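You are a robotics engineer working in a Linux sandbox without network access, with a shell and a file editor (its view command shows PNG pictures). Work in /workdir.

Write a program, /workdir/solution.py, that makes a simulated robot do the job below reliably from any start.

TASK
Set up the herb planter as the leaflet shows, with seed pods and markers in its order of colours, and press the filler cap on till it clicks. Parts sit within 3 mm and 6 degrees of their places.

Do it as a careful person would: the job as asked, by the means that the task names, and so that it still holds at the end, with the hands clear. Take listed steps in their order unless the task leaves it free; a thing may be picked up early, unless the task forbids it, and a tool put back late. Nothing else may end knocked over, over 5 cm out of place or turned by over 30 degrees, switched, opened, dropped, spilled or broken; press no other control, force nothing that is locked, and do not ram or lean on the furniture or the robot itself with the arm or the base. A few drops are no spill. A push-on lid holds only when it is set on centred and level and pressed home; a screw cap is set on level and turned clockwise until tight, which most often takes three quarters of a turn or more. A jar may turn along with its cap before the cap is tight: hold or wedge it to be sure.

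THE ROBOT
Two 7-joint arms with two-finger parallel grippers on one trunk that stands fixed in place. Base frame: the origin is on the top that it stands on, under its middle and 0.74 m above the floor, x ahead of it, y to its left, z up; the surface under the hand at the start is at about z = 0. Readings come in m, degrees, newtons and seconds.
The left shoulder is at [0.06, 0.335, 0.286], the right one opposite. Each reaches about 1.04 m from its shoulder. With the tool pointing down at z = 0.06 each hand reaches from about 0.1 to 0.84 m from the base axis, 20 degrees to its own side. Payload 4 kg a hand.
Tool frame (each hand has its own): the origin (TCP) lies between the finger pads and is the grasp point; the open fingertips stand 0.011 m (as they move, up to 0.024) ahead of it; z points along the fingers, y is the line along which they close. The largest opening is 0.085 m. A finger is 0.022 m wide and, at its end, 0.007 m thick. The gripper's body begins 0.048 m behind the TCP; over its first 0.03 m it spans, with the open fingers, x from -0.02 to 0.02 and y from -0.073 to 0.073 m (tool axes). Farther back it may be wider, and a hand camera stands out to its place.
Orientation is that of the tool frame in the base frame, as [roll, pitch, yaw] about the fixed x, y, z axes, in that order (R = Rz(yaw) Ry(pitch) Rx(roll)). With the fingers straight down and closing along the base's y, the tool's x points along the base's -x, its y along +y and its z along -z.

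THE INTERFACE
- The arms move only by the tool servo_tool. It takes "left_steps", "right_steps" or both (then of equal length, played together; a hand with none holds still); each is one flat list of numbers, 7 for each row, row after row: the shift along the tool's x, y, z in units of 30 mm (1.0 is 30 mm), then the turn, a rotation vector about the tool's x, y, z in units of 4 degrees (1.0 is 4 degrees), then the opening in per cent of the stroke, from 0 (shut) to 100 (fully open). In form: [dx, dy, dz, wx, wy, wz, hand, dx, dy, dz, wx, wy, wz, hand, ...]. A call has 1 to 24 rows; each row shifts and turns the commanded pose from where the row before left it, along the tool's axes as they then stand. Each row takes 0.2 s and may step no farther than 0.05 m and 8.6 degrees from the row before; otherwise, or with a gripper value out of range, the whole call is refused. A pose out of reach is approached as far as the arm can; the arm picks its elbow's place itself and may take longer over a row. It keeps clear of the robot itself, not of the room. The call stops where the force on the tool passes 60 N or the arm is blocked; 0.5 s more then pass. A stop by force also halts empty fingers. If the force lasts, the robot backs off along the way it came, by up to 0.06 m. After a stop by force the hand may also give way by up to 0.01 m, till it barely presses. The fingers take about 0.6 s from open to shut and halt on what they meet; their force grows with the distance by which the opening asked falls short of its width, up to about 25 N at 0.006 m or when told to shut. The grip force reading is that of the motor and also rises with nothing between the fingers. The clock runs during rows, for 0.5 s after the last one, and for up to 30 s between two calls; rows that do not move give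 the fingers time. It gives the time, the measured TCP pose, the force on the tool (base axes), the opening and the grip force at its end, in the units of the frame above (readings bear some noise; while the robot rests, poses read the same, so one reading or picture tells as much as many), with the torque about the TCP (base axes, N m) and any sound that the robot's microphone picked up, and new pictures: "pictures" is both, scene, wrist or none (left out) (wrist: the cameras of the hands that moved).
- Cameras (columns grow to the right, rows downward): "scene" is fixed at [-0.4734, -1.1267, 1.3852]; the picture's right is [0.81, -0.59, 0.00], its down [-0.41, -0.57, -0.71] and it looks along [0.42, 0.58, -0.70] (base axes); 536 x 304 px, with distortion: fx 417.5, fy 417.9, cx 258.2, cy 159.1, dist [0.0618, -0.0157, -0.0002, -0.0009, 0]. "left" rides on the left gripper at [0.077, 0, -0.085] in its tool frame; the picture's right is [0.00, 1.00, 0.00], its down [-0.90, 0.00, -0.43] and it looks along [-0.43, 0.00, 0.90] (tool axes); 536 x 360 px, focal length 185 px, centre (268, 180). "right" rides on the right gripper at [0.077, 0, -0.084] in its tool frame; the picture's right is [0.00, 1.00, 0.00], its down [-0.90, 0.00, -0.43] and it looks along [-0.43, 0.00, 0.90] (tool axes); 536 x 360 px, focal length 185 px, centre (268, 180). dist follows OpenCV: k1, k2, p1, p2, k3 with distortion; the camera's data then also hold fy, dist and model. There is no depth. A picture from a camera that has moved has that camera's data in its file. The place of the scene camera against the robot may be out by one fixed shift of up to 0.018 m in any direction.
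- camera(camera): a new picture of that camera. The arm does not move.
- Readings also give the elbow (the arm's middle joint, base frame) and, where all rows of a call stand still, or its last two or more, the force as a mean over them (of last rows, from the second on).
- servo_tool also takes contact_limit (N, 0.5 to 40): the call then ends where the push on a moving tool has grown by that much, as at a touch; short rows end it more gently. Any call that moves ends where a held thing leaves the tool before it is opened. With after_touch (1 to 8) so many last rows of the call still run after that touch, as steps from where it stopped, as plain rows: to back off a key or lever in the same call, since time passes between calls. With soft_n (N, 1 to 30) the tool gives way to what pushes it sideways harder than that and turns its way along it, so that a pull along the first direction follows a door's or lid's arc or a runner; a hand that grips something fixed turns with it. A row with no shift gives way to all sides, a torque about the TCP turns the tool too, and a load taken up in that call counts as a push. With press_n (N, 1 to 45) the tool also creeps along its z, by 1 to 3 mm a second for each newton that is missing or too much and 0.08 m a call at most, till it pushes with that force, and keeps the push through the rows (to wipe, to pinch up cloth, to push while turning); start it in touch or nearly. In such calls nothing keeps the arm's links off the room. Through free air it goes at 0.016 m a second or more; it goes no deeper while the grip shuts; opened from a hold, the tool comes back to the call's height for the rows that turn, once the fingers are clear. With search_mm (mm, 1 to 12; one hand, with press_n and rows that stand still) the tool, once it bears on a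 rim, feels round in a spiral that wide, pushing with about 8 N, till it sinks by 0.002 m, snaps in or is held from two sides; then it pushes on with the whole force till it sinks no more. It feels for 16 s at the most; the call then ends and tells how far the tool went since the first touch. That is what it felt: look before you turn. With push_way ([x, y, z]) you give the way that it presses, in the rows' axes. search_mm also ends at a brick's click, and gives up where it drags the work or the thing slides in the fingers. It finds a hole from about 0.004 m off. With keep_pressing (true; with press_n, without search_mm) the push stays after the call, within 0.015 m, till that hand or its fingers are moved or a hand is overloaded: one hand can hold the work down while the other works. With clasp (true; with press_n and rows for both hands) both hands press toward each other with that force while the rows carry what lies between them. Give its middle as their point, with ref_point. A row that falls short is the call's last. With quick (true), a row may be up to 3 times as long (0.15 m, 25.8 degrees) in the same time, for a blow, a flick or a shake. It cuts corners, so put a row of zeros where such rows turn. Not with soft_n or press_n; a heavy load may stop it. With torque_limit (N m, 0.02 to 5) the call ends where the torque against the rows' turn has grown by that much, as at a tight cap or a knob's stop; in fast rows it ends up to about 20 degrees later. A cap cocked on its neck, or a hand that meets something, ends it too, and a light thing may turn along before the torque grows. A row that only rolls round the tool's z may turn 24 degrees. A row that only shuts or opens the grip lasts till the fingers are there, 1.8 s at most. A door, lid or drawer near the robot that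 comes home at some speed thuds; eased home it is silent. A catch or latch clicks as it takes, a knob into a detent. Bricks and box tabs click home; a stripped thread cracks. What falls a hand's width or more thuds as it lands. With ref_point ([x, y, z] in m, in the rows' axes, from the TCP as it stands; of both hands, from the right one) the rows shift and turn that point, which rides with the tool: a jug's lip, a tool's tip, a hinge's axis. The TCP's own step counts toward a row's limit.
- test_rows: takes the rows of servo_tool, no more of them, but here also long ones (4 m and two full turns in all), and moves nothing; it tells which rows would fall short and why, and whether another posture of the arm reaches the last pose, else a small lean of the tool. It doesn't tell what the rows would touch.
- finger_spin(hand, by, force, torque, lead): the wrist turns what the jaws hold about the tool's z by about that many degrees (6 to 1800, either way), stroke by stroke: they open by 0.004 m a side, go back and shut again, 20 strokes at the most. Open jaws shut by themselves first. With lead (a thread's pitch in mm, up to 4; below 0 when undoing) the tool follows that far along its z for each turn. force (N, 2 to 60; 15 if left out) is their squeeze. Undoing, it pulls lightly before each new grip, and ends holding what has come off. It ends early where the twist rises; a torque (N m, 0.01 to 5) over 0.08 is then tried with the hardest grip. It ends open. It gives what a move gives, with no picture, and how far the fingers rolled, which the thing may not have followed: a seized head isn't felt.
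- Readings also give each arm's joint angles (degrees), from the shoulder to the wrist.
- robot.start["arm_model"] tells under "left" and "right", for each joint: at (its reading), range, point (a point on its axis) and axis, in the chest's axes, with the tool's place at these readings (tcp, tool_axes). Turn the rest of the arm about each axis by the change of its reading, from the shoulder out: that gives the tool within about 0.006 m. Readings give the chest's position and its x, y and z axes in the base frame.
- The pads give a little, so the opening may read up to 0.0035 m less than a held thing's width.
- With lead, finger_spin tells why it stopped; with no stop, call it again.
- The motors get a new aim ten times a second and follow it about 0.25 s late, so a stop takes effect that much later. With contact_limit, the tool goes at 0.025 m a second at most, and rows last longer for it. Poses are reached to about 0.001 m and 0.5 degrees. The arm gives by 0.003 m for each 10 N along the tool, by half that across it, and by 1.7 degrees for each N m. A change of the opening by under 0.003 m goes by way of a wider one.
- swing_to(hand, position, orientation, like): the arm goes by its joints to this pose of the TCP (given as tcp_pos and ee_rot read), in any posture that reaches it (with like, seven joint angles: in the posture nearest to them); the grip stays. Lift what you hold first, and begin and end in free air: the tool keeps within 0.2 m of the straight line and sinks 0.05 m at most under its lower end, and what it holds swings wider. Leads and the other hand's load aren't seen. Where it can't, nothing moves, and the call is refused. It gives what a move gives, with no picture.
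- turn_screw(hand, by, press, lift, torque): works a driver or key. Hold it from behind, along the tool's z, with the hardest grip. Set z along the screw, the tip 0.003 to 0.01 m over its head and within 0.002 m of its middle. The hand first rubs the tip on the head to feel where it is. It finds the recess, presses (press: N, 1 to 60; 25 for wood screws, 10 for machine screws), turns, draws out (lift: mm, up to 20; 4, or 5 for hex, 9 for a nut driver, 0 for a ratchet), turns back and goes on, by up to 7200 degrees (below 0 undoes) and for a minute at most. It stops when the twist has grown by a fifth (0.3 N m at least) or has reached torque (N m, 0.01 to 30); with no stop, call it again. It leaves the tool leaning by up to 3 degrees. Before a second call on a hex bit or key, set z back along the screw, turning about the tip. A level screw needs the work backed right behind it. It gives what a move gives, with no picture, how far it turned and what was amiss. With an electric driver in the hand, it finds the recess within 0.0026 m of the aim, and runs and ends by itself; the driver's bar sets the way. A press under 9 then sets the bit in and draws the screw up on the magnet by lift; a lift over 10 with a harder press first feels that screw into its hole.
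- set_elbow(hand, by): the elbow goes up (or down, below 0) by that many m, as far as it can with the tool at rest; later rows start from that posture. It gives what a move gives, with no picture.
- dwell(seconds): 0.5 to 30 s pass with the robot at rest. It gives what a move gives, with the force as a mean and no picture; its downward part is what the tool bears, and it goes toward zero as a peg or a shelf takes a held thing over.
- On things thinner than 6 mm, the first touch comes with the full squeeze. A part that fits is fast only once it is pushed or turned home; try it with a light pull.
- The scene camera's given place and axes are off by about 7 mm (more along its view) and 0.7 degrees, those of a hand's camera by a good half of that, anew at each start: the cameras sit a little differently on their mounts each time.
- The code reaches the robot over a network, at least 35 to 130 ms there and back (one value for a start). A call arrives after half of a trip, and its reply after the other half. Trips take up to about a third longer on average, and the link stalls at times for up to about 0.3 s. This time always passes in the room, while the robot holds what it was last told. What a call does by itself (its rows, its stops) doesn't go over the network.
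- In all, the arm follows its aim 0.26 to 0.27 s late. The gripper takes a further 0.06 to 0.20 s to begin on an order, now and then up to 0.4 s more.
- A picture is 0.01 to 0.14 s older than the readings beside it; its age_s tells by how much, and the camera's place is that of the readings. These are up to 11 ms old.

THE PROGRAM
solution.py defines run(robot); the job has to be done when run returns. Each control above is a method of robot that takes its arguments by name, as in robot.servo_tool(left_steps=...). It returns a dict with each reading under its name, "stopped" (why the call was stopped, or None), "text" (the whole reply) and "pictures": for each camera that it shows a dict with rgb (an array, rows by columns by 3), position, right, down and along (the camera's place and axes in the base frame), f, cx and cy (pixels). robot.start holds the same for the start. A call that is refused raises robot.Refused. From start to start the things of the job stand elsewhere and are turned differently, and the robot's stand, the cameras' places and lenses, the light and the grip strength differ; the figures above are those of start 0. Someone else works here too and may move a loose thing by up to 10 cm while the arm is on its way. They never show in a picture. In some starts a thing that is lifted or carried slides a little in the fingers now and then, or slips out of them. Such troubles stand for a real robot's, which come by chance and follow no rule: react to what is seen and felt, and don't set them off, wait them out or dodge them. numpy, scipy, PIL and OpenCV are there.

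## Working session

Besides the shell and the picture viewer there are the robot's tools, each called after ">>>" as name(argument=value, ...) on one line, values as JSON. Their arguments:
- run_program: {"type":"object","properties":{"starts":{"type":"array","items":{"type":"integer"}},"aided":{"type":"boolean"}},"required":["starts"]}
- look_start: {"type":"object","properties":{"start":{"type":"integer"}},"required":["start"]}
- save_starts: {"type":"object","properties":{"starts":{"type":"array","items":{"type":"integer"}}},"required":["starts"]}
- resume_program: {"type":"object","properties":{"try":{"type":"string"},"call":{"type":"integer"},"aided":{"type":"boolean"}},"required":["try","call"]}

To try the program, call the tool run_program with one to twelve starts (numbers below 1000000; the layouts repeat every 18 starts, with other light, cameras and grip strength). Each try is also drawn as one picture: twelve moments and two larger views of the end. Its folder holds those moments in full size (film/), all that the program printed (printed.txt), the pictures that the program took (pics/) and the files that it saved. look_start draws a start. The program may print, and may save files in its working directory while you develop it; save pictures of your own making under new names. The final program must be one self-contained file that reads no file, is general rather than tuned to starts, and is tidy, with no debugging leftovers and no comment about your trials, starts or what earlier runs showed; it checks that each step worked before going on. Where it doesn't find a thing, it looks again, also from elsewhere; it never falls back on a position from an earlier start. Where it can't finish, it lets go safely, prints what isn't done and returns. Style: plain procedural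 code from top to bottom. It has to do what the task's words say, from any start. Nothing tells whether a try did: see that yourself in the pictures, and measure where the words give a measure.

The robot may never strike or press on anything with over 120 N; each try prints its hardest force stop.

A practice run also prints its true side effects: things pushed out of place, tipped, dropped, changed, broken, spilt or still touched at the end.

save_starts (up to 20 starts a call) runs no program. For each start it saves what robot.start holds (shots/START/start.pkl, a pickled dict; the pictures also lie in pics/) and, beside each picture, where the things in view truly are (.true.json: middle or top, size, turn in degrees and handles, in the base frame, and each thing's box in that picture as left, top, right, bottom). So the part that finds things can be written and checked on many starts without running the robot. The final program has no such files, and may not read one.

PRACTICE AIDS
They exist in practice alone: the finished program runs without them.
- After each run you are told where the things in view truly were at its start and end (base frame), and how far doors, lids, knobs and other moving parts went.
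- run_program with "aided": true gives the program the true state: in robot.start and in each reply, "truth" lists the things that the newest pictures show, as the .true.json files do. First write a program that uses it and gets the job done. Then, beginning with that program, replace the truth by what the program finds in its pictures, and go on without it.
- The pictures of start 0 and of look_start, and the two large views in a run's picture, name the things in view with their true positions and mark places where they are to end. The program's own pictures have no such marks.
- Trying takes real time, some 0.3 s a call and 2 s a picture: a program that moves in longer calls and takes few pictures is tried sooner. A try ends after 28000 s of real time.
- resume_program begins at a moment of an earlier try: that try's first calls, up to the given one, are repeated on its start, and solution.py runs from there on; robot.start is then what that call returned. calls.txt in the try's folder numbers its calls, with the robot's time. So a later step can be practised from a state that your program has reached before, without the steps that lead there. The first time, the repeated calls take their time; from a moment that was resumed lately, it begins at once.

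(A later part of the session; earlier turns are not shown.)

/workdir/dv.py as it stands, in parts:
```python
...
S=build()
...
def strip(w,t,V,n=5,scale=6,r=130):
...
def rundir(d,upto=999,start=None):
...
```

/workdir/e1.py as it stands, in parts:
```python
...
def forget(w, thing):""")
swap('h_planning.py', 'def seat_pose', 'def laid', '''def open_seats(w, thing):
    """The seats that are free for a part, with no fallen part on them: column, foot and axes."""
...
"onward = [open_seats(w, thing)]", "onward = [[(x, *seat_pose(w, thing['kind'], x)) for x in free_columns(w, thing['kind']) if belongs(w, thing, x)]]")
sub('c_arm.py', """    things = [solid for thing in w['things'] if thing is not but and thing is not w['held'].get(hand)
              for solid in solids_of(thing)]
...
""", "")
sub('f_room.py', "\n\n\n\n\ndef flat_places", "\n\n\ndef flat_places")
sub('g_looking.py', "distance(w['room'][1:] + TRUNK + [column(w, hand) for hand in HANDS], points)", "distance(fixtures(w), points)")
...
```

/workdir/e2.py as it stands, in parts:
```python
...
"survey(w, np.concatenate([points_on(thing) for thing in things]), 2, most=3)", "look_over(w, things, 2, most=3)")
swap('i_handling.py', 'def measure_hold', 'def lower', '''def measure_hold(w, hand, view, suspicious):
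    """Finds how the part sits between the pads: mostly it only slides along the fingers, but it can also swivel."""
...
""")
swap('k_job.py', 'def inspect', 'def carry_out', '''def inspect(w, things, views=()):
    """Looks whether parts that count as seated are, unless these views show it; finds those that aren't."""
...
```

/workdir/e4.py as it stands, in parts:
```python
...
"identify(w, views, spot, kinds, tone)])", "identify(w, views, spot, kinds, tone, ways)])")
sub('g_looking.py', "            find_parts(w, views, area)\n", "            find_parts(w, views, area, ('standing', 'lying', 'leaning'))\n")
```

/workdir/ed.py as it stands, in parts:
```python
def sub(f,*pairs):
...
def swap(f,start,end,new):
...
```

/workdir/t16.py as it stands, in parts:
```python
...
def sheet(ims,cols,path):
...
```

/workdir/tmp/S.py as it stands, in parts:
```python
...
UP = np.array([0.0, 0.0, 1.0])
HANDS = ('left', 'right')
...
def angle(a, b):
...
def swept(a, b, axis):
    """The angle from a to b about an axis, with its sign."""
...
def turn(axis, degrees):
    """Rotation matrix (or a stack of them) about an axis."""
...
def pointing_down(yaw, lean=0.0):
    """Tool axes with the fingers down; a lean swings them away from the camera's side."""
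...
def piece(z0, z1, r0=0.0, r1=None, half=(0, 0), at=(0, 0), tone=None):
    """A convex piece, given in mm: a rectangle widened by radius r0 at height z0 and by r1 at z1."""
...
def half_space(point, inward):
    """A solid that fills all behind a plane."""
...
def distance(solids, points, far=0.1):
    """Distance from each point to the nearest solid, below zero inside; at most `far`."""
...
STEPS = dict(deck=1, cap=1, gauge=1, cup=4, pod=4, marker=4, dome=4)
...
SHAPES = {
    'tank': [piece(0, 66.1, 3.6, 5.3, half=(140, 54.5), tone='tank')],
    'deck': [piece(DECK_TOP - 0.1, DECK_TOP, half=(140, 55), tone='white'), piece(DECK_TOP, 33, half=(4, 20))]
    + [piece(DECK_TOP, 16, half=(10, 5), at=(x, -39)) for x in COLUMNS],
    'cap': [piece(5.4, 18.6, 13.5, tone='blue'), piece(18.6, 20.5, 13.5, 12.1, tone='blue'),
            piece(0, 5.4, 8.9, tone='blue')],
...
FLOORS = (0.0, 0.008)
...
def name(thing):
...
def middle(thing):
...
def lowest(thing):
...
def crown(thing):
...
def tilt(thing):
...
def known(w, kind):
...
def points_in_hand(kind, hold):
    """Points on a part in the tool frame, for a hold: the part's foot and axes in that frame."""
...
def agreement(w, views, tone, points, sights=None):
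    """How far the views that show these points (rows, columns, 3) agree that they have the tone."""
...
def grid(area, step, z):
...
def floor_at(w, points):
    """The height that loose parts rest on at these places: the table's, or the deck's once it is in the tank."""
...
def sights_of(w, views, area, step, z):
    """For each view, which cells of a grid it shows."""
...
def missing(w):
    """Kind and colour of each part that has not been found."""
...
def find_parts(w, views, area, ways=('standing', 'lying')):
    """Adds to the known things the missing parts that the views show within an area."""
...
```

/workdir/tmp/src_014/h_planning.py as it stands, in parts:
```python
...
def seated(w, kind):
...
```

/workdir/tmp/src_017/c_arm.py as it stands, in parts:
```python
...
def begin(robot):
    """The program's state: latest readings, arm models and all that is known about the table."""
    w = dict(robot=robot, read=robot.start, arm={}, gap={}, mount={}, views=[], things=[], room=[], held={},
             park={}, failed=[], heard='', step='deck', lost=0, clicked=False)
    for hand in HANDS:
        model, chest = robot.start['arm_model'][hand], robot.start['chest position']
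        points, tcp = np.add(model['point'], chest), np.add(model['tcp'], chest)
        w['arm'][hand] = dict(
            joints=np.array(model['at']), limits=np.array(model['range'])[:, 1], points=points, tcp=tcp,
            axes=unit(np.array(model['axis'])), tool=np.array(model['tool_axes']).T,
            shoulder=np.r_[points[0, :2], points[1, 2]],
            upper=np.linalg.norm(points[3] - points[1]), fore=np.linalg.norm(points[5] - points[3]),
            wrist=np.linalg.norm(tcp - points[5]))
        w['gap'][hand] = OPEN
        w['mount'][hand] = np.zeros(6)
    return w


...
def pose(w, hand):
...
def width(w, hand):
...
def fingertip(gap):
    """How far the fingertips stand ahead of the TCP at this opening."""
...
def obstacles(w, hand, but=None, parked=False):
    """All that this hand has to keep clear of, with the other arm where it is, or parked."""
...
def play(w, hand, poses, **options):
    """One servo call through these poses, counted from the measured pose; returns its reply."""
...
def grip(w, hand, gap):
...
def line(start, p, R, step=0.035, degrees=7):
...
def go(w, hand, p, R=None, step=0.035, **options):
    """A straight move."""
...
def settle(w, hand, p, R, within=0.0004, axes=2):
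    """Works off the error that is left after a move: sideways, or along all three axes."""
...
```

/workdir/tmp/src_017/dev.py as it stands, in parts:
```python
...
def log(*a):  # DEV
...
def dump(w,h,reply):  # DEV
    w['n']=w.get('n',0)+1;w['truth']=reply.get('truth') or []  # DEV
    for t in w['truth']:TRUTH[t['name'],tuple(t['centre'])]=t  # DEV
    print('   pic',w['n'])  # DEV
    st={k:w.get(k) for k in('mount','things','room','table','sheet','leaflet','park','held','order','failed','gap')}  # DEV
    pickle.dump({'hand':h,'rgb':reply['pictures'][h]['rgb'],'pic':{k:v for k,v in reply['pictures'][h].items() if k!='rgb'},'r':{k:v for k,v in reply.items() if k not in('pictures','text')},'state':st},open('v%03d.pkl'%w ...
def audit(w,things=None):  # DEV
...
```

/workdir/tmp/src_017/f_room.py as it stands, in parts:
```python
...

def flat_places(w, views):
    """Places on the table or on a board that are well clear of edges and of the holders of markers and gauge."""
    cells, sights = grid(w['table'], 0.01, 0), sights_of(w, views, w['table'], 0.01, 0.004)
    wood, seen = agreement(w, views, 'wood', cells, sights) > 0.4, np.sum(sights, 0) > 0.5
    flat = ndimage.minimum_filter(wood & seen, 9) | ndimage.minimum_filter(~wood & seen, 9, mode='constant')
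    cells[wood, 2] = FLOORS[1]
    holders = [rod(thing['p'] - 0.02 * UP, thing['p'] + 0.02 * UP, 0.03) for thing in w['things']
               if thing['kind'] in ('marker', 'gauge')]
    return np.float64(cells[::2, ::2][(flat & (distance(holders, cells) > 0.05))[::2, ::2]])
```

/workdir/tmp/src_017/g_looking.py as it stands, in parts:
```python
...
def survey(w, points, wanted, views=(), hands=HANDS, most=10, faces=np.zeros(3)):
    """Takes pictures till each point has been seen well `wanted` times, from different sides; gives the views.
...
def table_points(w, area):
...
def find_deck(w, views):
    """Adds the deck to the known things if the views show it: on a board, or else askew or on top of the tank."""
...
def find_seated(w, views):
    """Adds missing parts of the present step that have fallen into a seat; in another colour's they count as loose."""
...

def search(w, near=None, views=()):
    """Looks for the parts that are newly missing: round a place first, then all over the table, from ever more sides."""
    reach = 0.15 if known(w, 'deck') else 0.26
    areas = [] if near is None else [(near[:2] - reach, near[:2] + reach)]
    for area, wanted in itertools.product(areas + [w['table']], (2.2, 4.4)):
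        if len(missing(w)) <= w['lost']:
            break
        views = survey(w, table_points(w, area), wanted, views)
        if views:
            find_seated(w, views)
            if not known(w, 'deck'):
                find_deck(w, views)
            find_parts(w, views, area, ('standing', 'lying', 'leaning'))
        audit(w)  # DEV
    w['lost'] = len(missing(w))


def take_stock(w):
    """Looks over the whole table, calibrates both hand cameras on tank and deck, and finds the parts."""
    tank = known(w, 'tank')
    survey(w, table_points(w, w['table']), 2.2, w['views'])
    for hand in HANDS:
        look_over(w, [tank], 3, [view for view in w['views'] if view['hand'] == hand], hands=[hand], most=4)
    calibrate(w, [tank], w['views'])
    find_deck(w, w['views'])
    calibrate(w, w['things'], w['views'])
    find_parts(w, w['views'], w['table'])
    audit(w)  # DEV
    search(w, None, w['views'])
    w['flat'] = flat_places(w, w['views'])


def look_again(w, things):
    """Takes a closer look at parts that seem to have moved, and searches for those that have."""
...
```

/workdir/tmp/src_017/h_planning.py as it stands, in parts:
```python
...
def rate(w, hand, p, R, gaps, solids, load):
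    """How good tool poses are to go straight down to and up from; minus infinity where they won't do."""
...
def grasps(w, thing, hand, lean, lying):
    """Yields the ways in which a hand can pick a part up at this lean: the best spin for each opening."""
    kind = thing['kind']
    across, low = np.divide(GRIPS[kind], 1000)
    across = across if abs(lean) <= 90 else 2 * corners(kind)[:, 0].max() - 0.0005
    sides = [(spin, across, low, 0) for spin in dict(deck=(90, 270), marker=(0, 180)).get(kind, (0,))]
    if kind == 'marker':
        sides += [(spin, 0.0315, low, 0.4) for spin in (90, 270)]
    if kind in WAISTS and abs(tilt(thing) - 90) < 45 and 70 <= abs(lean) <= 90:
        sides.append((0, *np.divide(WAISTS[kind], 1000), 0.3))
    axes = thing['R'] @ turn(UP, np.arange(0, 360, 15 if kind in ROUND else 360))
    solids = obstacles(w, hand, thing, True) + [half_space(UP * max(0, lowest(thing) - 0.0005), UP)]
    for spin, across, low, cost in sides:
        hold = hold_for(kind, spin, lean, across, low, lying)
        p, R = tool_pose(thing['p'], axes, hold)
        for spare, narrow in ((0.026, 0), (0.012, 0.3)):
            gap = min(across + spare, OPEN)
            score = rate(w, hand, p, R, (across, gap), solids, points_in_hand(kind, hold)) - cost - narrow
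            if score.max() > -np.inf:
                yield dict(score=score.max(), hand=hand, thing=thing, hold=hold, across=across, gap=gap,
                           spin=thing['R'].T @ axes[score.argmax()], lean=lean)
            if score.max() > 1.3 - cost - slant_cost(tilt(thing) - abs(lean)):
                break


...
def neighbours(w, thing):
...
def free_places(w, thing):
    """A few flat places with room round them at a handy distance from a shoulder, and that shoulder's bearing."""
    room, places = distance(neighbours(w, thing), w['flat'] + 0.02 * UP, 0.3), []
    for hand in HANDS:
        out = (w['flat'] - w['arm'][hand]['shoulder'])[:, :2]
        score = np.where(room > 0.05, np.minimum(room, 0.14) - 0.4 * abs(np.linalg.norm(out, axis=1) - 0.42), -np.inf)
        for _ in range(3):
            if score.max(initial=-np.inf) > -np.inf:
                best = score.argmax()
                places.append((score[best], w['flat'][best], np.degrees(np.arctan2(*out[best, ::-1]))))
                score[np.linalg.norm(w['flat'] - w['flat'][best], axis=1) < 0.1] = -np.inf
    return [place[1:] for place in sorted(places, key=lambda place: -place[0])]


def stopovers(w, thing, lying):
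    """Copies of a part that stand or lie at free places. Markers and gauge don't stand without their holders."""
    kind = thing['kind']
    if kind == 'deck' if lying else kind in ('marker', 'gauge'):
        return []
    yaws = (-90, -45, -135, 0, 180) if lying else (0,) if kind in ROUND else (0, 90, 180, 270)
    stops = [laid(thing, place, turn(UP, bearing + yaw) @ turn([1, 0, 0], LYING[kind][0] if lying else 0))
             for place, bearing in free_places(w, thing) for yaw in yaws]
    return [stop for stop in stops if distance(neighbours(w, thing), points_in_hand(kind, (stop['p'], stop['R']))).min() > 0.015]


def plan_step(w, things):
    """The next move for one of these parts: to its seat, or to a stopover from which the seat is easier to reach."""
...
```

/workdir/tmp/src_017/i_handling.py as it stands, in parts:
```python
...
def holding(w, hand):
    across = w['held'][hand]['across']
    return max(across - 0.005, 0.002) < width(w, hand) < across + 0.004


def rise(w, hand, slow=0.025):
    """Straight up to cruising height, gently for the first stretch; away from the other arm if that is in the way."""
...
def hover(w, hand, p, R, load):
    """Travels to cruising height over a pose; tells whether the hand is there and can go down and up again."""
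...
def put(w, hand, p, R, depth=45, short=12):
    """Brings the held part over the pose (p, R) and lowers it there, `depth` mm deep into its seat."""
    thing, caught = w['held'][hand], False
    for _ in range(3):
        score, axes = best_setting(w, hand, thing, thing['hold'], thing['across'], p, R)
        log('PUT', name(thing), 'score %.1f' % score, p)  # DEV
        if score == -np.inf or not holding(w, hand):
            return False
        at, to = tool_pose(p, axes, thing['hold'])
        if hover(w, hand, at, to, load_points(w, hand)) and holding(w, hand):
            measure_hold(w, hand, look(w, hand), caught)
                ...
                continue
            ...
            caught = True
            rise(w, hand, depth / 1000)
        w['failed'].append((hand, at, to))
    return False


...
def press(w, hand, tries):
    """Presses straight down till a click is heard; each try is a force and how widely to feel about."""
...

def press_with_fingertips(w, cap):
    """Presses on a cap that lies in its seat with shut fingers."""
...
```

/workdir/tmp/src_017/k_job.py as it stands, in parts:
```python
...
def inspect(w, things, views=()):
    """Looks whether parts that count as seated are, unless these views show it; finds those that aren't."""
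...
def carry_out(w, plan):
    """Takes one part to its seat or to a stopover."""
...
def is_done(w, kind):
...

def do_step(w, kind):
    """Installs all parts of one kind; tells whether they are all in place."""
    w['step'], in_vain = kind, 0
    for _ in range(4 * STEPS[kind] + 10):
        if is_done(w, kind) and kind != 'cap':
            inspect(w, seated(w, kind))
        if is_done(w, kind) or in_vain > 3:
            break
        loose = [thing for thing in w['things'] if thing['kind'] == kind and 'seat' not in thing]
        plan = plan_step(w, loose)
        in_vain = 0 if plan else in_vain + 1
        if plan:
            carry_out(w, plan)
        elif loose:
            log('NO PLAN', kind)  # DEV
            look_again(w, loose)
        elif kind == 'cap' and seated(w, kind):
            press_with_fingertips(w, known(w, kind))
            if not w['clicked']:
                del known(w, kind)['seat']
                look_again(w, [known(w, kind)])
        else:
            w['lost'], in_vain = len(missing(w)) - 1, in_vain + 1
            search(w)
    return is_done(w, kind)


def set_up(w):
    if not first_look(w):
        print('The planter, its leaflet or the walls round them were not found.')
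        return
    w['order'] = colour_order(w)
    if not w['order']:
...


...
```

View /workdir/tmp/a.png

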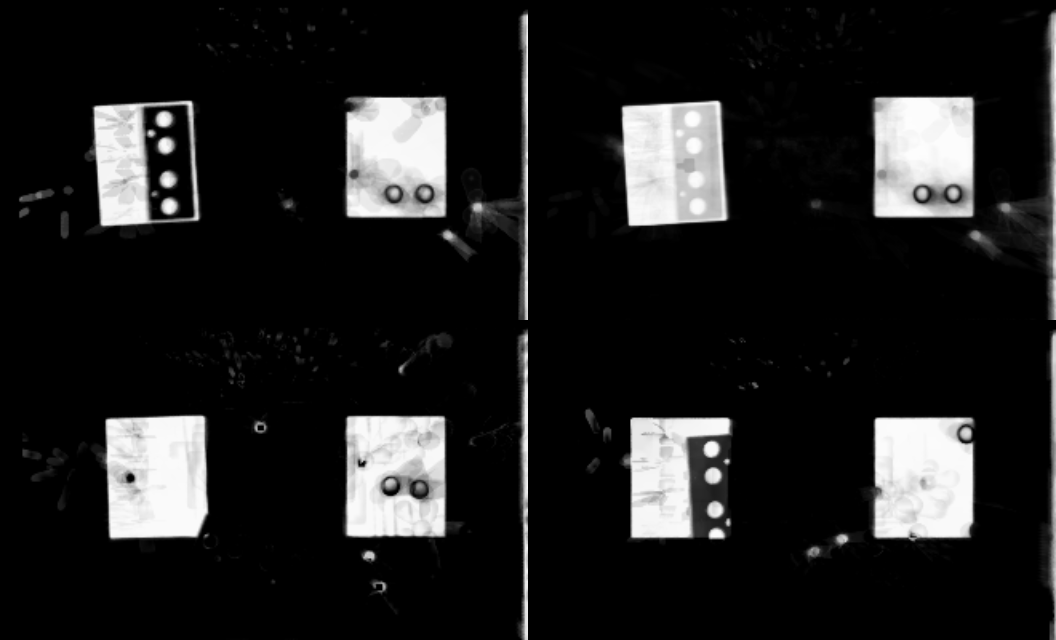

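```bash
cd /workdir && export OMP_NUM_THREADS=1 && cat > t29.py <<'EOF'
from dv import *
from t16 import sheet
w0=rundir('017_start31',28);w=rundir('017_start31',156);ims=[]
S.SHAPES['hm']=[S.piece(0,12,half=(10,5),tone='brown')];S.SHAPES['hg']=[S.piece(0,20,half=(11,11),tone='brown')]
for t in [x for x in w0['things'] if x['kind']=='gauge']+[x for x in w0['things'] if x['kind']=='marker' and x['colour']=='red']:
    h=dict(t,kind='hg' if t['kind']=='gauge' else 'hm');print(h['p']);ims+=strip(w,h,w['views'][100:],5,4,108)
sheet(ims,5,'tmp/a.png')
EOF
python t29.py
```

```text
Traceback (most recent call last):
  File "/workdir/t29.py", line 7, in <module>
    sheet(ims,5,'tmp/a.png')
    ~~~~~^^^^^^^^^^^^^^^^^^^
  File "/workdir/t16.py", line 8, in sheet
    ims+=[np.zeros_like(ims[0])]*(-len(ims)%cols);cv2.imwrite(path,np.vstack([np.hstack(ims[i:i+cols]) for i in range(0,len(ims),cols)]))
                        ~~~^^^
IndexError: list index out of range
```

View /workdir/tmp/a.png

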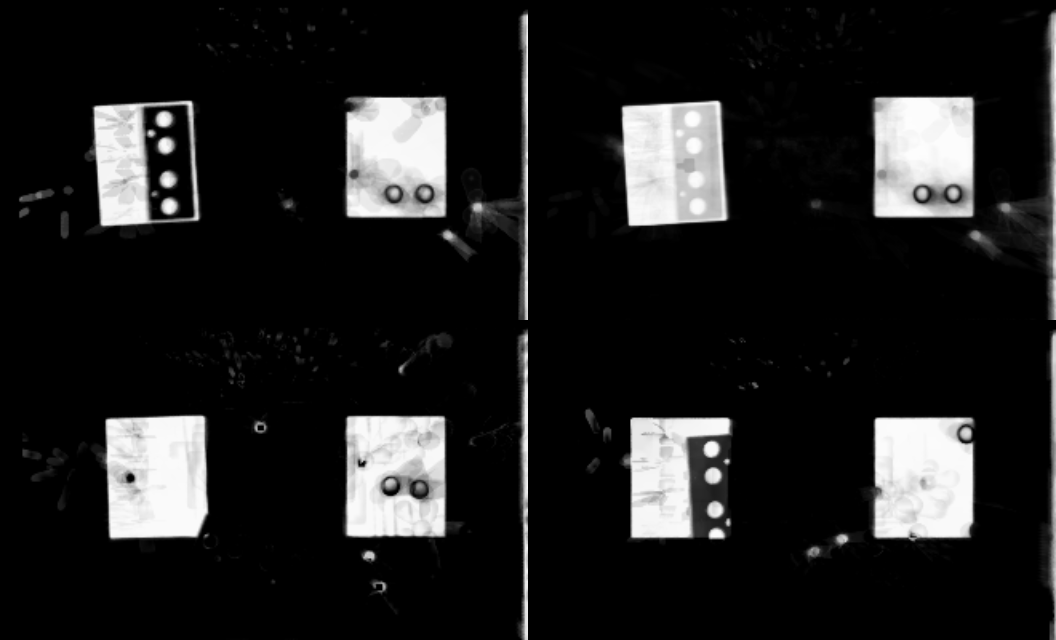

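```bash
cd /workdir && export OMP_NUM_THREADS=1 && sed -i "s/rundir('017_start31',28)/rundir('017_start31',42)/" t29.py && python t29.py
```

```text
[0.2335 0.5026 0.    ]
[0.3333 0.3389 0.008 ]
```

View /workdir/tmp/a.png

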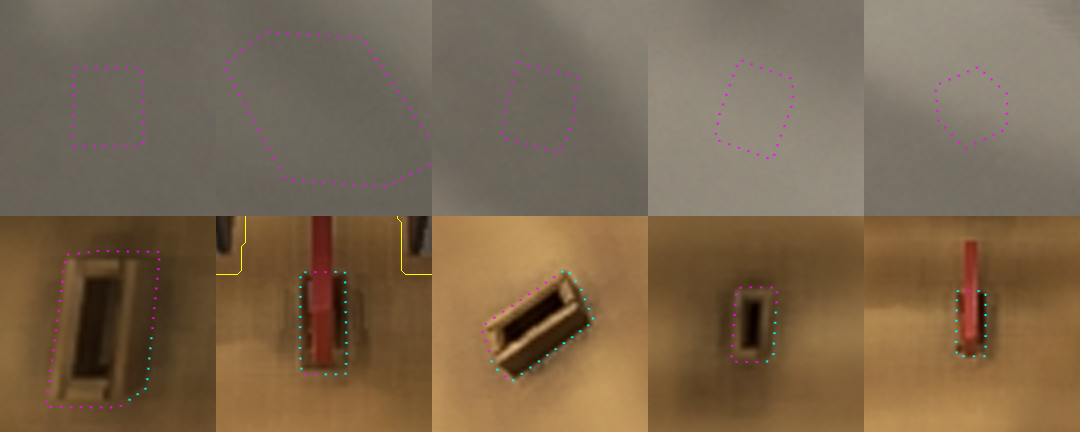

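```bash
cd /workdir && export OMP_NUM_THREADS=1 && cat > e5.py <<'EOF'
from ed import *
sub('c_arm.py', "park={}, failed=[], heard=''", "park={}, holders={}, failed=[], heard=''")
swap('f_room.py', 'def flat_places', None, '''def map_table(w):
    """Enters the boards on the table, the markers' holders, and the flat places that are well clear of both."""
    views, cells = w['views'][::len(w['views']) // 50 + 1], grid(w['table'], 0.004, FLOORS[1])
    wood = agreement(w, views, 'wood', cells, sights_of(w, views, w['table'], 0.004, FLOORS[1])) > 0.35
    patches, _ = ndimage.label(ndimage.binary_opening(wood, iterations=2))
    boxes = [cv2.minAreaRect(cells[patches == k][:, :2] * 1000) for k in np.flatnonzero(np.bincount(patches.ravel()) > 1500) if k]
    w['boards'] = [(np.r_[centre, -92] / 1000, turn(UP, yaw), np.r_[np.divide(size, 2) + 1, 100] / 1000, 0.0)
                   for centre, size, yaw in boxes]
    for thing in w['things']:
        if thing['kind'] == 'marker' and tilt(thing) < 10 and lowest(thing) < 0.02:
            w['holders'][thing['colour']] = thing['p'] + 0.006 * UP, thing['R'], np.array([0.01, 0.005, 0.006]), 0.0
    places = np.float64(grid((w['table'][0] + 0.06, w['table'][1] - 0.06), 0.02, 0)).reshape(-1, 3)
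    places[:, 2] = FLOORS[1] * (distance(w['boards'], places) < 0)
    w['flat'] = places[off_edges(w, places) > 0.05]


def off_edges(w, points):
    """How far points are from the boards' edges and the holders."""
    return np.minimum(abs(distance(w['boards'], points * [1, 1, 0] - 0.09 * UP)), distance(w['holders'].values(), points))


def low_things(w):
    return w['boards'] + list(w['holders'].values())
''')
swap('g_looking.py', 'def search', 'def take_stock', '''def search(w, near=None, views=()):
    """Looks for the parts that are newly missing: round a place first, then all over the table, then from more sides."""
    centre, first = (np.zeros(2), 2.0) if near is None else (near[:2], 0.15 if known(w, 'deck') else 0.26)
    for reach, wanted in dict.fromkeys([(first, 2.2), (max(first, 0.32), 2.2), (2.0, 2.2), (first, 4.4), (2.0, 4.4)]):
        if len(missing(w)) <= w['lost']:
            break
        views = survey(w, table_points(w, (centre - reach, centre + reach)), wanted, views)
        if views:
            find_seated(w, views)
            if not known(w, 'deck'):
                find_deck(w, views)
            find_parts(w, views, (centre - reach - 0.05, centre + reach + 0.05), ('standing', 'lying', 'leaning'))
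        audit(w)  # DEV
    w['lost'] = len(missing(w))
    map_table(w)


''')
sub('g_looking.py', "    w['flat'] = flat_places(w, w['views'])\n", "")
sub('h_planning.py', "solids = obstacles(w, hand, thing, True) + [half_space(UP * max(0, lowest(thing) - 0.0005), UP)]",
    "floor = half_space(UP * np.clip(lowest(thing) - 0.0005, 0, FLOORS[1] + floor_at(w, middle(thing))), UP)\n    solids = obstacles(w, hand, thing, True) + low_things(w) + [floor]",
    "np.minimum(room, 0.14) - 0.4 * abs(np.linalg.norm(out, axis=1) - 0.42), -np.inf)",
    "np.minimum(room, 0.14) - 0.4 * abs(np.linalg.norm(out, axis=1) - 0.42), -np.inf)\n        score -= 0.1 * np.linalg.norm(w['flat'] - thing['p'], axis=1)",
    "Markers and gauge don't stand without their holders.", "Markers and gauge are too slim to be stood up.")
s=open('src/h_planning.py').read().rstrip('\n')+'''


def best_touch(w, points, but, leans=(0,)):
    """The best hand and pose for shut fingertips at the first point, and on to the others: score, hand, p and R."""
    R = pointing_down(*np.transpose(list(itertools.product(range(0, 360, 15), leans))))
    tip = R[..., 2] * fingertip(0) - R[..., 0] * 0.011 * np.sign(R[:, 2, :1].round(3))
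    options = []
    for hand in HANDS:
        score = np.min([rate(w, hand, point - tip, R, (0, 0), obstacles(w, hand, thing, True) + low_things(w), None)
                        for point, thing in zip(points, but)], axis=0)
        options.append((score.max(), hand, points[0] - tip[score.argmax()], R[score.argmax()]))
    return max(options, key=lambda option: option[0])


def plan_nudge(w, thing):
    """The best way to push or drag a part toward free room with shut fingertips: hand, pose and shift."""
    body, centre = points_in_hand(thing['kind'], (thing['p'], thing['R'])), middle(thing)
    around, options = neighbours(w, thing) + low_things(w), []
    for way in turn(UP, range(0, 360, 30))[:, :, 0]:
        shift = 0.05 * way
        end, path = centre + shift, body + np.outer([0.3, 0.6, 1], shift)[:, None]
        if distance(around, path).min() < min(distance(around, body).min(), 0) - 0.002 or end[0] < w['table'][0][0] + 0.05:
            continue
        reach = min(abs(np.linalg.norm((end - w['arm'][hand]['shoulder'])[:2]) - 0.42) for hand in HANDS)
        gain = 20 * (distance(neighbours(w, thing), end, 0.08) + min(off_edges(w, end), 0.04) - reach)
        behind = centre + way * (((body - centre) @ way).min() - 0.016)
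        behind[2] = max(floor_at(w, behind), FLOORS[1] * (distance(w['boards'], behind * [1, 1, 0]) < 0.013)) + 0.003
        for start, but, cost in ((behind, None, 4 * (behind[2] > centre[2] + 0.003)), (crown(thing) + 0.002 * UP, thing, 0.3)):
            score, *touch = best_touch(w, [start, start + shift], [but, thing], (0, -25, 25, -45, 45))
            options.append((score + gain - cost, *touch, shift))
    best = max(options, key=lambda option: option[0], default=(-np.inf,))
    return best[1:] if best[0] > -np.inf else None
'''
open('src/h_planning.py','w').write(s)
swap('i_handling.py', 'def press_with_fingertips', None, '''def touch(w, hand, p, R):
    """Brings shut fingertips down to a pose, till they bear; tells whether the hand could go there."""
    there = hover(w, hand, p, R, None)
    if there:
        grip(w, hand, 0)
        go(w, hand, p + UP * 0.012, R, step=0.012, contact_limit=5)
        settle(w, hand, p, R)
        go(w, hand, p - UP * 0.012, R, step=0.003, contact_limit=3)
    w['failed'].append((hand, p, R))
    return there


def press_with_fingertips(w, cap):
    """Presses on a cap that lies in its seat."""
    score, hand, p, R = best_touch(w, [crown(cap)], [cap])
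    log('FINGERTIPS', hand, score)  # DEV
    if score > -np.inf and touch(w, hand, p, R):
        press(w, hand, ((16, 0), (24, 0), (34, 0)))
        rise(w, hand)


def nudge(w, thing):
    """Shifts a part that can't be taken where it lies, and looks where it is then."""
    plan = plan_nudge(w, thing)
    log('NUDGE', name(thing), middle(thing), 'tilt %.0f' % tilt(thing), plan and (plan[0], plan[1].round(3).tolist(), round(angle(plan[2][:, 2], -UP)), plan[3].round(3).tolist()))  # DEV
    if plan and touch(w, *plan[:3]):
        hand, _, R, shift = plan
        start = pose(w, hand)
        play(w, hand, line(start, start[0] + shift, R, 0.005), press_n=3, push_way=(-R[2]).tolist(), contact_limit=10)
        rise(w, hand)
    look_again(w, [thing])
''')
swap('k_job.py', 'def do_step', 'def set_up', '''def do_step(w, kind):
    """Installs all parts of one kind; tells whether they are all in place."""
    w['step'], in_vain = kind, 0
    for _ in range(6 * STEPS[kind] + 16):
        if is_done(w, kind) and kind != 'cap':
            inspect(w, seated(w, kind))
        if is_done(w, kind) or in_vain > 7:
            break
        loose = [thing for thing in w['things'] if thing['kind'] == kind and 'seat' not in thing]
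        plan = plan_step(w, loose)
        if plan and (plan['total'] > 0.5 or in_vain > 1):
            in_vain = 0
            carry_out(w, plan)
        elif loose:
            log('NO PLAN', kind, plan and plan['total'])  # DEV
            if in_vain:
                nudge(w, loose[in_vain % len(loose)])
            else:
                look_again(w, loose)
            in_vain += 1
        elif kind == 'cap' and seated(w, kind):
            press_with_fingertips(w, known(w, kind))
            if not w['clicked']:
                del known(w, kind)['seat']
                look_again(w, [known(w, kind)])
        else:
            w['lost'], in_vain = len(missing(w)) - 1, in_vain + 4
            search(w)
    return is_done(w, kind)


''')
sub('i_handling.py', """        log('PUT', name(thing), 'score %.1f' % score, p)  # DEV
        if score == -np.inf or not holding(w, hand):
            return False
""", """        if score == -np.inf or not holding(w, hand):
            return False
        log('PUT', name(thing), 'score %.1f' % score, p)  # DEV
""", """            rise(w, hand, depth / 1000)
        w['failed'].append((hand, at, to))
""", """            rise(w, hand, depth / 1000)
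        w['failed'] += [(hand, at, to)] * holding(w, hand)
""", "    return max(across - 0.005, 0.002) < width(w, hand) < across + 0.004", "    return bool(max(across - 0.005, 0.002) < width(w, hand) < across + 0.004)")
sub('dev.py', "'order','failed','gap')", "'order','failed','gap','boards','holders','step','lost')")
EOF
python e5.py && python build.py && cat > t27.py <<'EOF'
from dv import *
w=rundir('017_start31',42);S.map_table(w);H=w['holders'];print([(b[0],b[2],S.swept([1,0,0],b[1][:,0],S.UP)) for b in w['boards']],len(w['flat']))
w=rundir('017_start31',156);w['holders']=H;t0=time.time();S.map_table(w);print([(b[0],b[2],S.swept([1,0,0],b[1][:,0],S.UP)) for b in w['boards']],len(w['flat']),time.time()-t0)
t=[t for t in w['things'] if t['kind']=='marker' and 'seat' not in t][0];t0=time.time()
print(S.middle(t),S.plan_nudge(w,t),time.time()-t0)
EOF
python t27.py
```

```text
1982 lines
[(array([ 0.2973,  0.3584, -0.092 ]), array([0.1514, 0.0672, 0.1   ]), np.float64(3.179817914962769)), (array([ 0.316, -0.326, -0.092]), array([0.149, 0.125, 0.1  ]), np.float64(0.0))] 1412
[(array([ 0.3009,  0.2973, -0.092 ]), array([0.1514, 0.1278, 0.1   ]), np.float64(3.3664612770080566)), (array([ 0.318, -0.326, -0.092]), array([0.125, 0.151, 0.1  ]), np.float64(89.99999999999999))] 1319 3.4332823753356934
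[0.4357 0.4448 0.006 ] ('left', array([0.4357, 0.4446, 0.0406]), array([[ 0.2346, -0.9659, -0.1094],
       [-0.8754, -0.2588,  0.4082],
       [-0.4226,  0.    , -0.9063]]), array([0.  , 0.05, 0.  ])) 5.036048173904419
```

```bash
cd /workdir && ls && wc -l src/*.py solution.py && cat build.py && cat src/k_job.py
```

```text
an.sh
ba0.py
ba1.py
ba2.py
build.py
crops.py
dv.py
e1.py
e2.py
e3.py
e4.py
e5.py
ed.py
lg.sh
lib0.py
lib1.py
mont.py
pics
runs
shots
sim0.py
solution.py
src
st1.py
st2.py
start0
sv.py
t1.py
t10.py
t11.py
t12.py
t13.py
t14.py
t15.py
t16.py
t17.py
t18.py
t19.py
t2.py
t20.py
t21.py
t22.py
t23.py
t24.py
t25.py
t26.py
t27.py
t28.py
t29.py
t3.py
t4.py
t5.py
t6.py
t7.py
t8.py
t9.py
tmp
v0.py
x1.py
x2.py
    83 src/a_geometry.py
   147 src/b_parts.py
   285 src/c_arm.py
   218 src/d_vision.py
    24 src/dev.py
   278 src/e_finding.py
   122 src/f_room.py
   263 src/g_looking.py
   212 src/h_planning.py
   210 src/i_handling.py
   128 src/k_job.py
    83 src/m0.py
    50 src/t_phys.py
    24 src/t_survey.py
  1982 solution.py
  4109 total
import glob,sys
files=sorted(glob.glob('/workdir/src/[a-k]_*.py'));final=len(sys.argv)>1 and sys.argv[1]=='final'
if not final:files.insert(1,'/workdir/src/dev.py')
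src=''.join(open(f).read().rstrip('\n')+'\n\n\n' for f in files).rstrip('\n')+'\n'
if final:src=''.join(l for l in src.splitlines(True) if not l.rstrip().endswith('# DEV'))
elif len(sys.argv)>1:src+='\n\n'+open(sys.argv[1]).read()
compile(src,'solution.py','exec');open('/workdir/solution.py','w').write(src);print(len(src.splitlines()),'lines')
# ---------------------------------------------------------------- the job

def follow_deck(w):
    """Fits the deck, which has some play in the tank, to the latest views of it; the seats move along."""
    deck = known(w, 'deck')
    views = [view for view in w['views'] if view['time'] >= deck['since'] and
             np.linalg.norm(camera(w, view)[0] - deck['p']) < 0.3][-5:]
    before = deck['p']  # DEV
    fit(w, [deck], views, (2, 1.5), give=(1, 1, 0.3, 0.01, 0.01, 0.5))
    level(deck, deck['p'][2])
    for thing in w['things']:
        if 'seat' in thing and thing is not deck:
            thing['p'], thing['R'] = seat_pose(w, thing['kind'], thing['seat'])
    log('  deck', np.round((deck['p'] - before) * 1000, 1), np.round((deck['p'] - known(w, 'tank')['p']) * 1000, 1), '%.2f' % deck['match'])  # DEV


def inspect(w, things, views=()):
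    """Looks whether parts that count as seated are, unless these views show it; finds those that aren't."""
    doubtful = [thing for thing in things if not views or not sits(w, thing, views)]
    if doubtful:
        views = look_over(w, doubtful, 3, views, most=4)
    if things[0]['kind'] != 'deck':
        follow_deck(w)
    amiss = [thing for thing in doubtful if not sits(w, thing, views_of(w, views, crown(thing), 4, [thing]))]
    audit(w, things)  # DEV
    for thing in amiss:
        log('NOT SEATED', name(thing))  # DEV
        del thing['seat']
    if amiss:
        look_again(w, amiss)
    elif things[0]['kind'] == 'deck':
        follow_deck(w)


def carry_out(w, plan):
    """Takes one part to its seat or to a stopover."""
    hand, thing, (column_x, p, R) = plan['hand'], plan['thing'], plan['goal']
    if not pick(w, plan):
        return
    w['heard'], thing['moves'] = '', thing.get('moves', 0) + 1
    placed = put(w, hand, p, R, *() if column_x is None else DEPTHS[thing['kind']])
    if placed and column_x is not None:
        if thing['kind'] == 'cap':
            press(w, hand, ((14, 0), (17, 4), (20, 0)))
        let_go(w, hand)
        thing['seat'] = column_x
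        if not is_done(w, thing['kind']):
            open_wide(w, hand, *pose(w, hand))
            grip(w, hand, w['gap'][hand])
            inspect(w, [thing], [look(w, hand)])
    elif placed:
        let_go(w, hand)
    elif holding(w, hand):
        log('PUT FAILED, held')  # DEV
        set_aside(w, hand)
        look_again(w, [thing])
    else:
        log('PUT FAILED, lost')  # DEV
        let_go(w, hand)
        forget(w, thing)
        search(w, pose(w, hand)[0])


def is_done(w, kind):
    return len(seated(w, kind)) == STEPS[kind] and (kind != 'cap' or w['clicked'])


def do_step(w, kind):
    """Installs all parts of one kind; tells whether they are all in place."""
    w['step'], in_vain = kind, 0
    for _ in range(6 * STEPS[kind] + 16):
        if is_done(w, kind) and kind != 'cap':
            inspect(w, seated(w, kind))
        if is_done(w, kind) or in_vain > 7:
            break
        loose = [thing for thing in w['things'] if thing['kind'] == kind and 'seat' not in thing]
        plan = plan_step(w, loose)
        if plan and (plan['total'] > 0.5 or in_vain > 1):
            in_vain = 0
            carry_out(w, plan)
        elif loose:
            log('NO PLAN', kind, plan and plan['total'])  # DEV
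            if in_vain:
                nudge(w, loose[in_vain % len(loose)])
            else:
                look_again(w, loose)
            in_vain += 1
        elif kind == 'cap' and seated(w, kind):
            press_with_fingertips(w, known(w, kind))
            if not w['clicked']:
                del known(w, kind)['seat']
                look_again(w, [known(w, kind)])
        else:
            w['lost'], in_vain = len(missing(w)) - 1, in_vain + 4
            search(w)
    return is_done(w, kind)


def set_up(w):
    if not first_look(w):
        print('The planter, its leaflet or the walls round them were not found.')
        return
    w['order'] = colour_order(w)
    if not w['order']:
        print('The order of colours could not be read from the leaflet.')
        return
    take_stock(w)
    for kind in (*STEPS, 'marker'):
        if not do_step(w, kind):
            log('STEP FAILED', kind)  # DEV
            if kind != 'deck': continue  # DEV
            return


def run(robot):
    w = begin(robot)
    try:
        set_up(w)
    except robot.Refused as refusal:
        print('A move was refused:', refusal)
    for hand in HANDS:
        if hand in w['held']:
            set_aside(w, hand)
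        park(w, hand)
    undone = [f'{count - len(seated(w, kind))} x {kind}' for kind, count in STEPS.items() if len(seated(w, kind)) < count]
    undone += ['click of the cap'] * (not w['clicked'])
    print('Not done: ' + ', '.join(undone) if undone else 'The planter is set up.')
    finish(w)  # DEV
```

```bash
cd /workdir && cat src/i_handling.py
```

```text
# ---------------------------------------------------------------- handling

def holding(w, hand):
    across = w['held'][hand]['across']
    return bool(max(across - 0.005, 0.002) < width(w, hand) < across + 0.004)


def rise(w, hand, slow=0.025):
    """Straight up to cruising height, gently for the first stretch; away from the other arm if that is in the way."""
    p, R = pose(w, hand)
    top = lifted(p, R, width(w, hand), load_points(w, hand), 0)
    if top[2] > p[2] + 0.001:
        clear = p + UP * min(slow, top[2] - p[2])
        if not follow(w, hand, line((p, R), clear, R, 0.007) + line((clear, R), top, R, 0.025)) and not w['read']['stopped']:
            go(w, hand, top + 0.03 * unit((p - w['arm'][other(hand)]['shoulder']) * [1, 1, 0]), R, step=0.01)


def let_go(w, hand):
    w['held'].pop(hand, None)
    grip(w, hand, min(width(w, hand) + 0.008, OPEN))
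    rise(w, hand)


def open_wide(w, hand, p, R):
    """Has the fingers open out of the camera's way where a pose leaves room for that."""
    roomy = clearance(w, hand, p[None], R[None], OPEN, obstacles(w, hand))[0] > 0.006
    w['gap'][hand] = OPEN if roomy else w['gap'][hand]


def hover(w, hand, p, R, load):
    """Travels to cruising height over a pose; tells whether the hand is there and can go down and up again."""
    top = lifted(p, R, w['gap'][hand], load)
    if not (park(w, other(hand)) and travel(w, hand, top, R)):
        return False
    return reachable(w, hand, [(p + (top - p) * t, R) for t in (0.75, 0.5, 0.25, 0, 0.25, 0.5, 0.75, 1)])


def pick(w, plan):
    """Picks a part up as planned, looking at it on the way down; tells whether it is in the hand."""
    hand, thing, gap = plan['hand'], plan['thing'], plan['gap']
    log('PICK', name(thing), hand, 'lean', plan['lean'], 'total %.1f' % plan['total'], thing['p'], 'tilt %.0f' % tilt(thing), 'goal', plan['goal'][0], 't', w['read']['t'])  # DEV
    p, R = tool_pose(thing['p'], thing['R'] @ plan['spin'], plan['hold'])
    load = points_in_hand(thing['kind'], plan['hold'])
    w['gap'][hand] = gap
    open_wide(w, hand, lifted(p, R, gap, load), R)
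    if not hover(w, hand, p, R, load):
        log('NO HOVER')  # DEV
        w['failed'].append((hand, p, R))
        return False
    for near in (False, True):
        if near:
            w['gap'][hand] = gap
            go(w, hand, np.r_[p[:2], pose(w, hand)[0][2]], R)
            go(w, hand, np.r_[p[:2], highest(thing) + 0.008 - (hand_points(gap)[0] @ R[2]).min()], R, step=0.015)
        doubtful = check_parts(w, look(w, hand), thing)
        audit(w, [thing])  # DEV
        if doubtful:
            w['failed'] += [(hand, p, R)] * any(each is thing for each in doubtful)
            rise(w, hand)
            look_again(w, doubtful)
            return False
        p, R = tool_pose(thing['p'], thing['R'] @ plan['spin'], plan['hold'])
    settle(w, hand, p, R, 0.0007)
    if go(w, hand, p, R, step=0.005, contact_limit=4):
        settle(w, hand, p, R, 0.0007, 3)
    if pose(w, hand)[0][2] < p[2] + 0.0035:
        at, axes = pose(w, hand)
        hold = axes.T @ (thing['p'] - at) * [1, 0, 1], plan['hold'][1] @ plan['spin'].T
        thing.update(across=plan['across'], origin=(thing['p'], thing['R']), hold=hold, first_hold=hold)
        w['held'][hand] = thing
        grip(w, hand, 0)
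        if holding(w, hand):
            rise(w, hand, DEPTHS[thing['kind']][0] / 1000 + 0.01)
            return True
        del w['held'][hand]
        grip(w, hand, gap)
    log('PICK FAILED')  # DEV
    w['failed'].append((hand, p, R))
    rise(w, hand)
    look_again(w, [thing])
    return False


def measure_hold(w, hand, view, suspicious):
    """Finds how the part sits between the pads: mostly it only slides along the fingers, but it can also swivel."""
    thing, (p, R) = w['held'][hand], view['tool']

    def attempt(give, x, z, swivel):
        swung, hold = R @ turn([0, 1, 0], swivel), thing['first_hold']
        trial = dict(thing, p=p + R @ [x, 0, z] + swung @ hold[0], R=swung @ hold[1])
        fit(w, [trial], [view], (4, 3, 2, 1.5), give=give, but=[thing], axes=R)
        return trial

    def best_of(give, *starts):
        return max((attempt(give, *start) for start in itertools.product(*starts)), key=lambda trial: trial['match'])
    best = best_of((0.01, 0.01, 3, 0.01, 0.01, 0.01), [0], (0, 0.003, 0.007), [0])
    slid = free = best  # DEV
    if suspicious or best['match'] < 0.5:
        free = best_of((2, 0.2, 2, 0.3, 3, 0.3), (-0.005, 0, 0.005), (0, 0.005, 0.01), (-12, 0, 12))
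        if free['seen'] > 50 and free['match'] > best['match'] + 0.2 * (not suspicious):
            best = free
    thing.update(p=p + R @ thing['hold'][0], R=R @ thing['hold'][1])
    log('  hold', name(thing), 'match %.2f %d' % (best['match'], best['seen']), 'shift', np.round(R.T @ (best['p'] - thing['p']) * 1000, 1), np.round(Rotation.from_matrix(R.T @ best['R'] @ thing['R'].T @ R).as_rotvec(degrees=True), 1), 'slid %.2f free %.2f' % (slid['match'], free['match']), np.round(R.T @ (free['p'] - thing['p']) * 1000, 1), round(angle(free['R'][:, 2], slid['R'][:, 2]), 1))  # DEV
    audit(w, [thing, slid, free])  # DEV
    if best['match'] > 0.4:
        thing.update(p=best['p'], R=best['R'], hold=(R.T @ (best['p'] - p), R.T @ best['R']))


def lower(w, hand, p, R, short):
    """Goes down till the part bears, and hops about where that is on a rim; tells whether it came down to p."""
    kind = w['held'][hand]['kind']
    hops = np.array(list(itertools.product(range(-4, 5), repeat=2))) * HOPS[kind]
    for hop in sorted((hop for hop in hops if np.hypot(*hop) < 3.25), key=lambda hop: np.hypot(*hop)):
        aim = p + known(w, 'tank')['R'][:, :2] @ hop / 1000
        settle(w, hand, aim, R)
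        go(w, hand, aim - UP * 0.008, R, step=0.003, contact_limit=4)
        at = pose(w, hand)[0]
        log('  lower', np.round(hop, 1), np.round((at - p) * 1000, 1))  # DEV
        if not holding(w, hand):
            return False
        if at[2] < p[2] + short:
            if kind in ('deck', 'cup', 'pod', 'dome'):
                centre = p if kind == 'cup' else aim
                go(w, hand, np.r_[centre[:2], at[2] + 0.0007], R)
                settle(w, hand, centre, R)
            return holding(w, hand)
        go(w, hand, at + UP * 0.003, R)
    return False


def put(w, hand, p, R, depth=45, short=12):
    """Brings the held part over the pose (p, R) and lowers it there, `depth` mm deep into its seat."""
    thing, caught = w['held'][hand], False
    for _ in range(3):
        score, axes = best_setting(w, hand, thing, thing['hold'], thing['across'], p, R)
        if score == -np.inf or not holding(w, hand):
            return False
        log('PUT', name(thing), 'score %.1f' % score, p)  # DEV
        at, to = tool_pose(p, axes, thing['hold'])
        if hover(w, hand, at, to, load_points(w, hand)) and holding(w, hand):
            measure_hold(w, hand, look(w, hand), caught)
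            at, to = tool_pose(p, axes, thing['hold'])
            if rate(w, hand, at[None], to[None], [thing['across']] * 2, obstacles(w, hand), None)[0] == -np.inf:
                continue
            go(w, hand, np.r_[at[:2], pose(w, hand)[0][2]], to, step=0.012)
            go(w, hand, at + UP * (depth + 4) / 1000, to, step=0.012)
            if holding(w, hand) and lower(w, hand, at, to, short / 1000):
                thing.update(p=p, R=axes, since=w['read']['t'])
                return True
            caught = True
            rise(w, hand, depth / 1000)
        w['failed'] += [(hand, at, to)] * holding(w, hand)
    return False


def set_aside(w, hand):
    """Puts the held part down where it came from or at a free place, and lets go of it."""
    thing = w['held'][hand]
    stops = stopovers(w, thing, False) + stopovers(w, thing, True)
    for p, R in [thing['origin']] + [(stop['p'], stop['R']) for stop in stops]:
        if not holding(w, hand) or put(w, hand, p, R):
            break
    else:
        p, R = pose(w, hand)
        for place, _ in free_places(w, thing):
            if travel(w, hand, np.r_[place[:2], p[2]], R):
                break
        go(w, hand, pose(w, hand)[0] * [1, 1, 0], step=0.005, contact_limit=3)
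    let_go(w, hand)


def press(w, hand, tries):
    """Presses straight down till a click is heard; each try is a force and how widely to feel about."""
    for force, feel in tries:
        if not w['clicked'] and (hand not in w['held'] or holding(w, hand)):
            rest(w, hand, 6, press_n=force, push_way=(-pose(w, hand)[1][2]).tolist(), **dict(search_mm=feel) if feel else {})
            w['clicked'] = 'snap' in w['heard']


def touch(w, hand, p, R):
    """Brings shut fingertips down to a pose, till they bear; tells whether the hand could go there."""
    there = hover(w, hand, p, R, None)
    if there:
        grip(w, hand, 0)
        go(w, hand, p + UP * 0.012, R, step=0.012, contact_limit=5)
        settle(w, hand, p, R)
        go(w, hand, p - UP * 0.012, R, step=0.003, contact_limit=3)
    w['failed'].append((hand, p, R))
    return there


def press_with_fingertips(w, cap):
    """Presses on a cap that lies in its seat."""
    score, hand, p, R = best_touch(w, [crown(cap)], [cap])
    log('FINGERTIPS', hand, score)  # DEV
    if score > -np.inf and touch(w, hand, p, R):
        press(w, hand, ((16, 0), (24, 0), (34, 0)))
        rise(w, hand)


def nudge(w, thing):
    """Shifts a part that can't be taken where it lies, and looks where it is then."""
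    plan = plan_nudge(w, thing)
    log('NUDGE', name(thing), middle(thing), 'tilt %.0f' % tilt(thing), plan and (plan[0], plan[1].round(3).tolist(), round(angle(plan[2][:, 2], -UP)), plan[3].round(3).tolist()))  # DEV
    if plan and touch(w, *plan[:3]):
        hand, _, R, shift = plan
        start = pose(w, hand)
        play(w, hand, line(start, start[0] + shift, R, 0.005), press_n=3, push_way=(-R[2]).tolist(), contact_limit=10)
        rise(w, hand)
    look_again(w, [thing])
```

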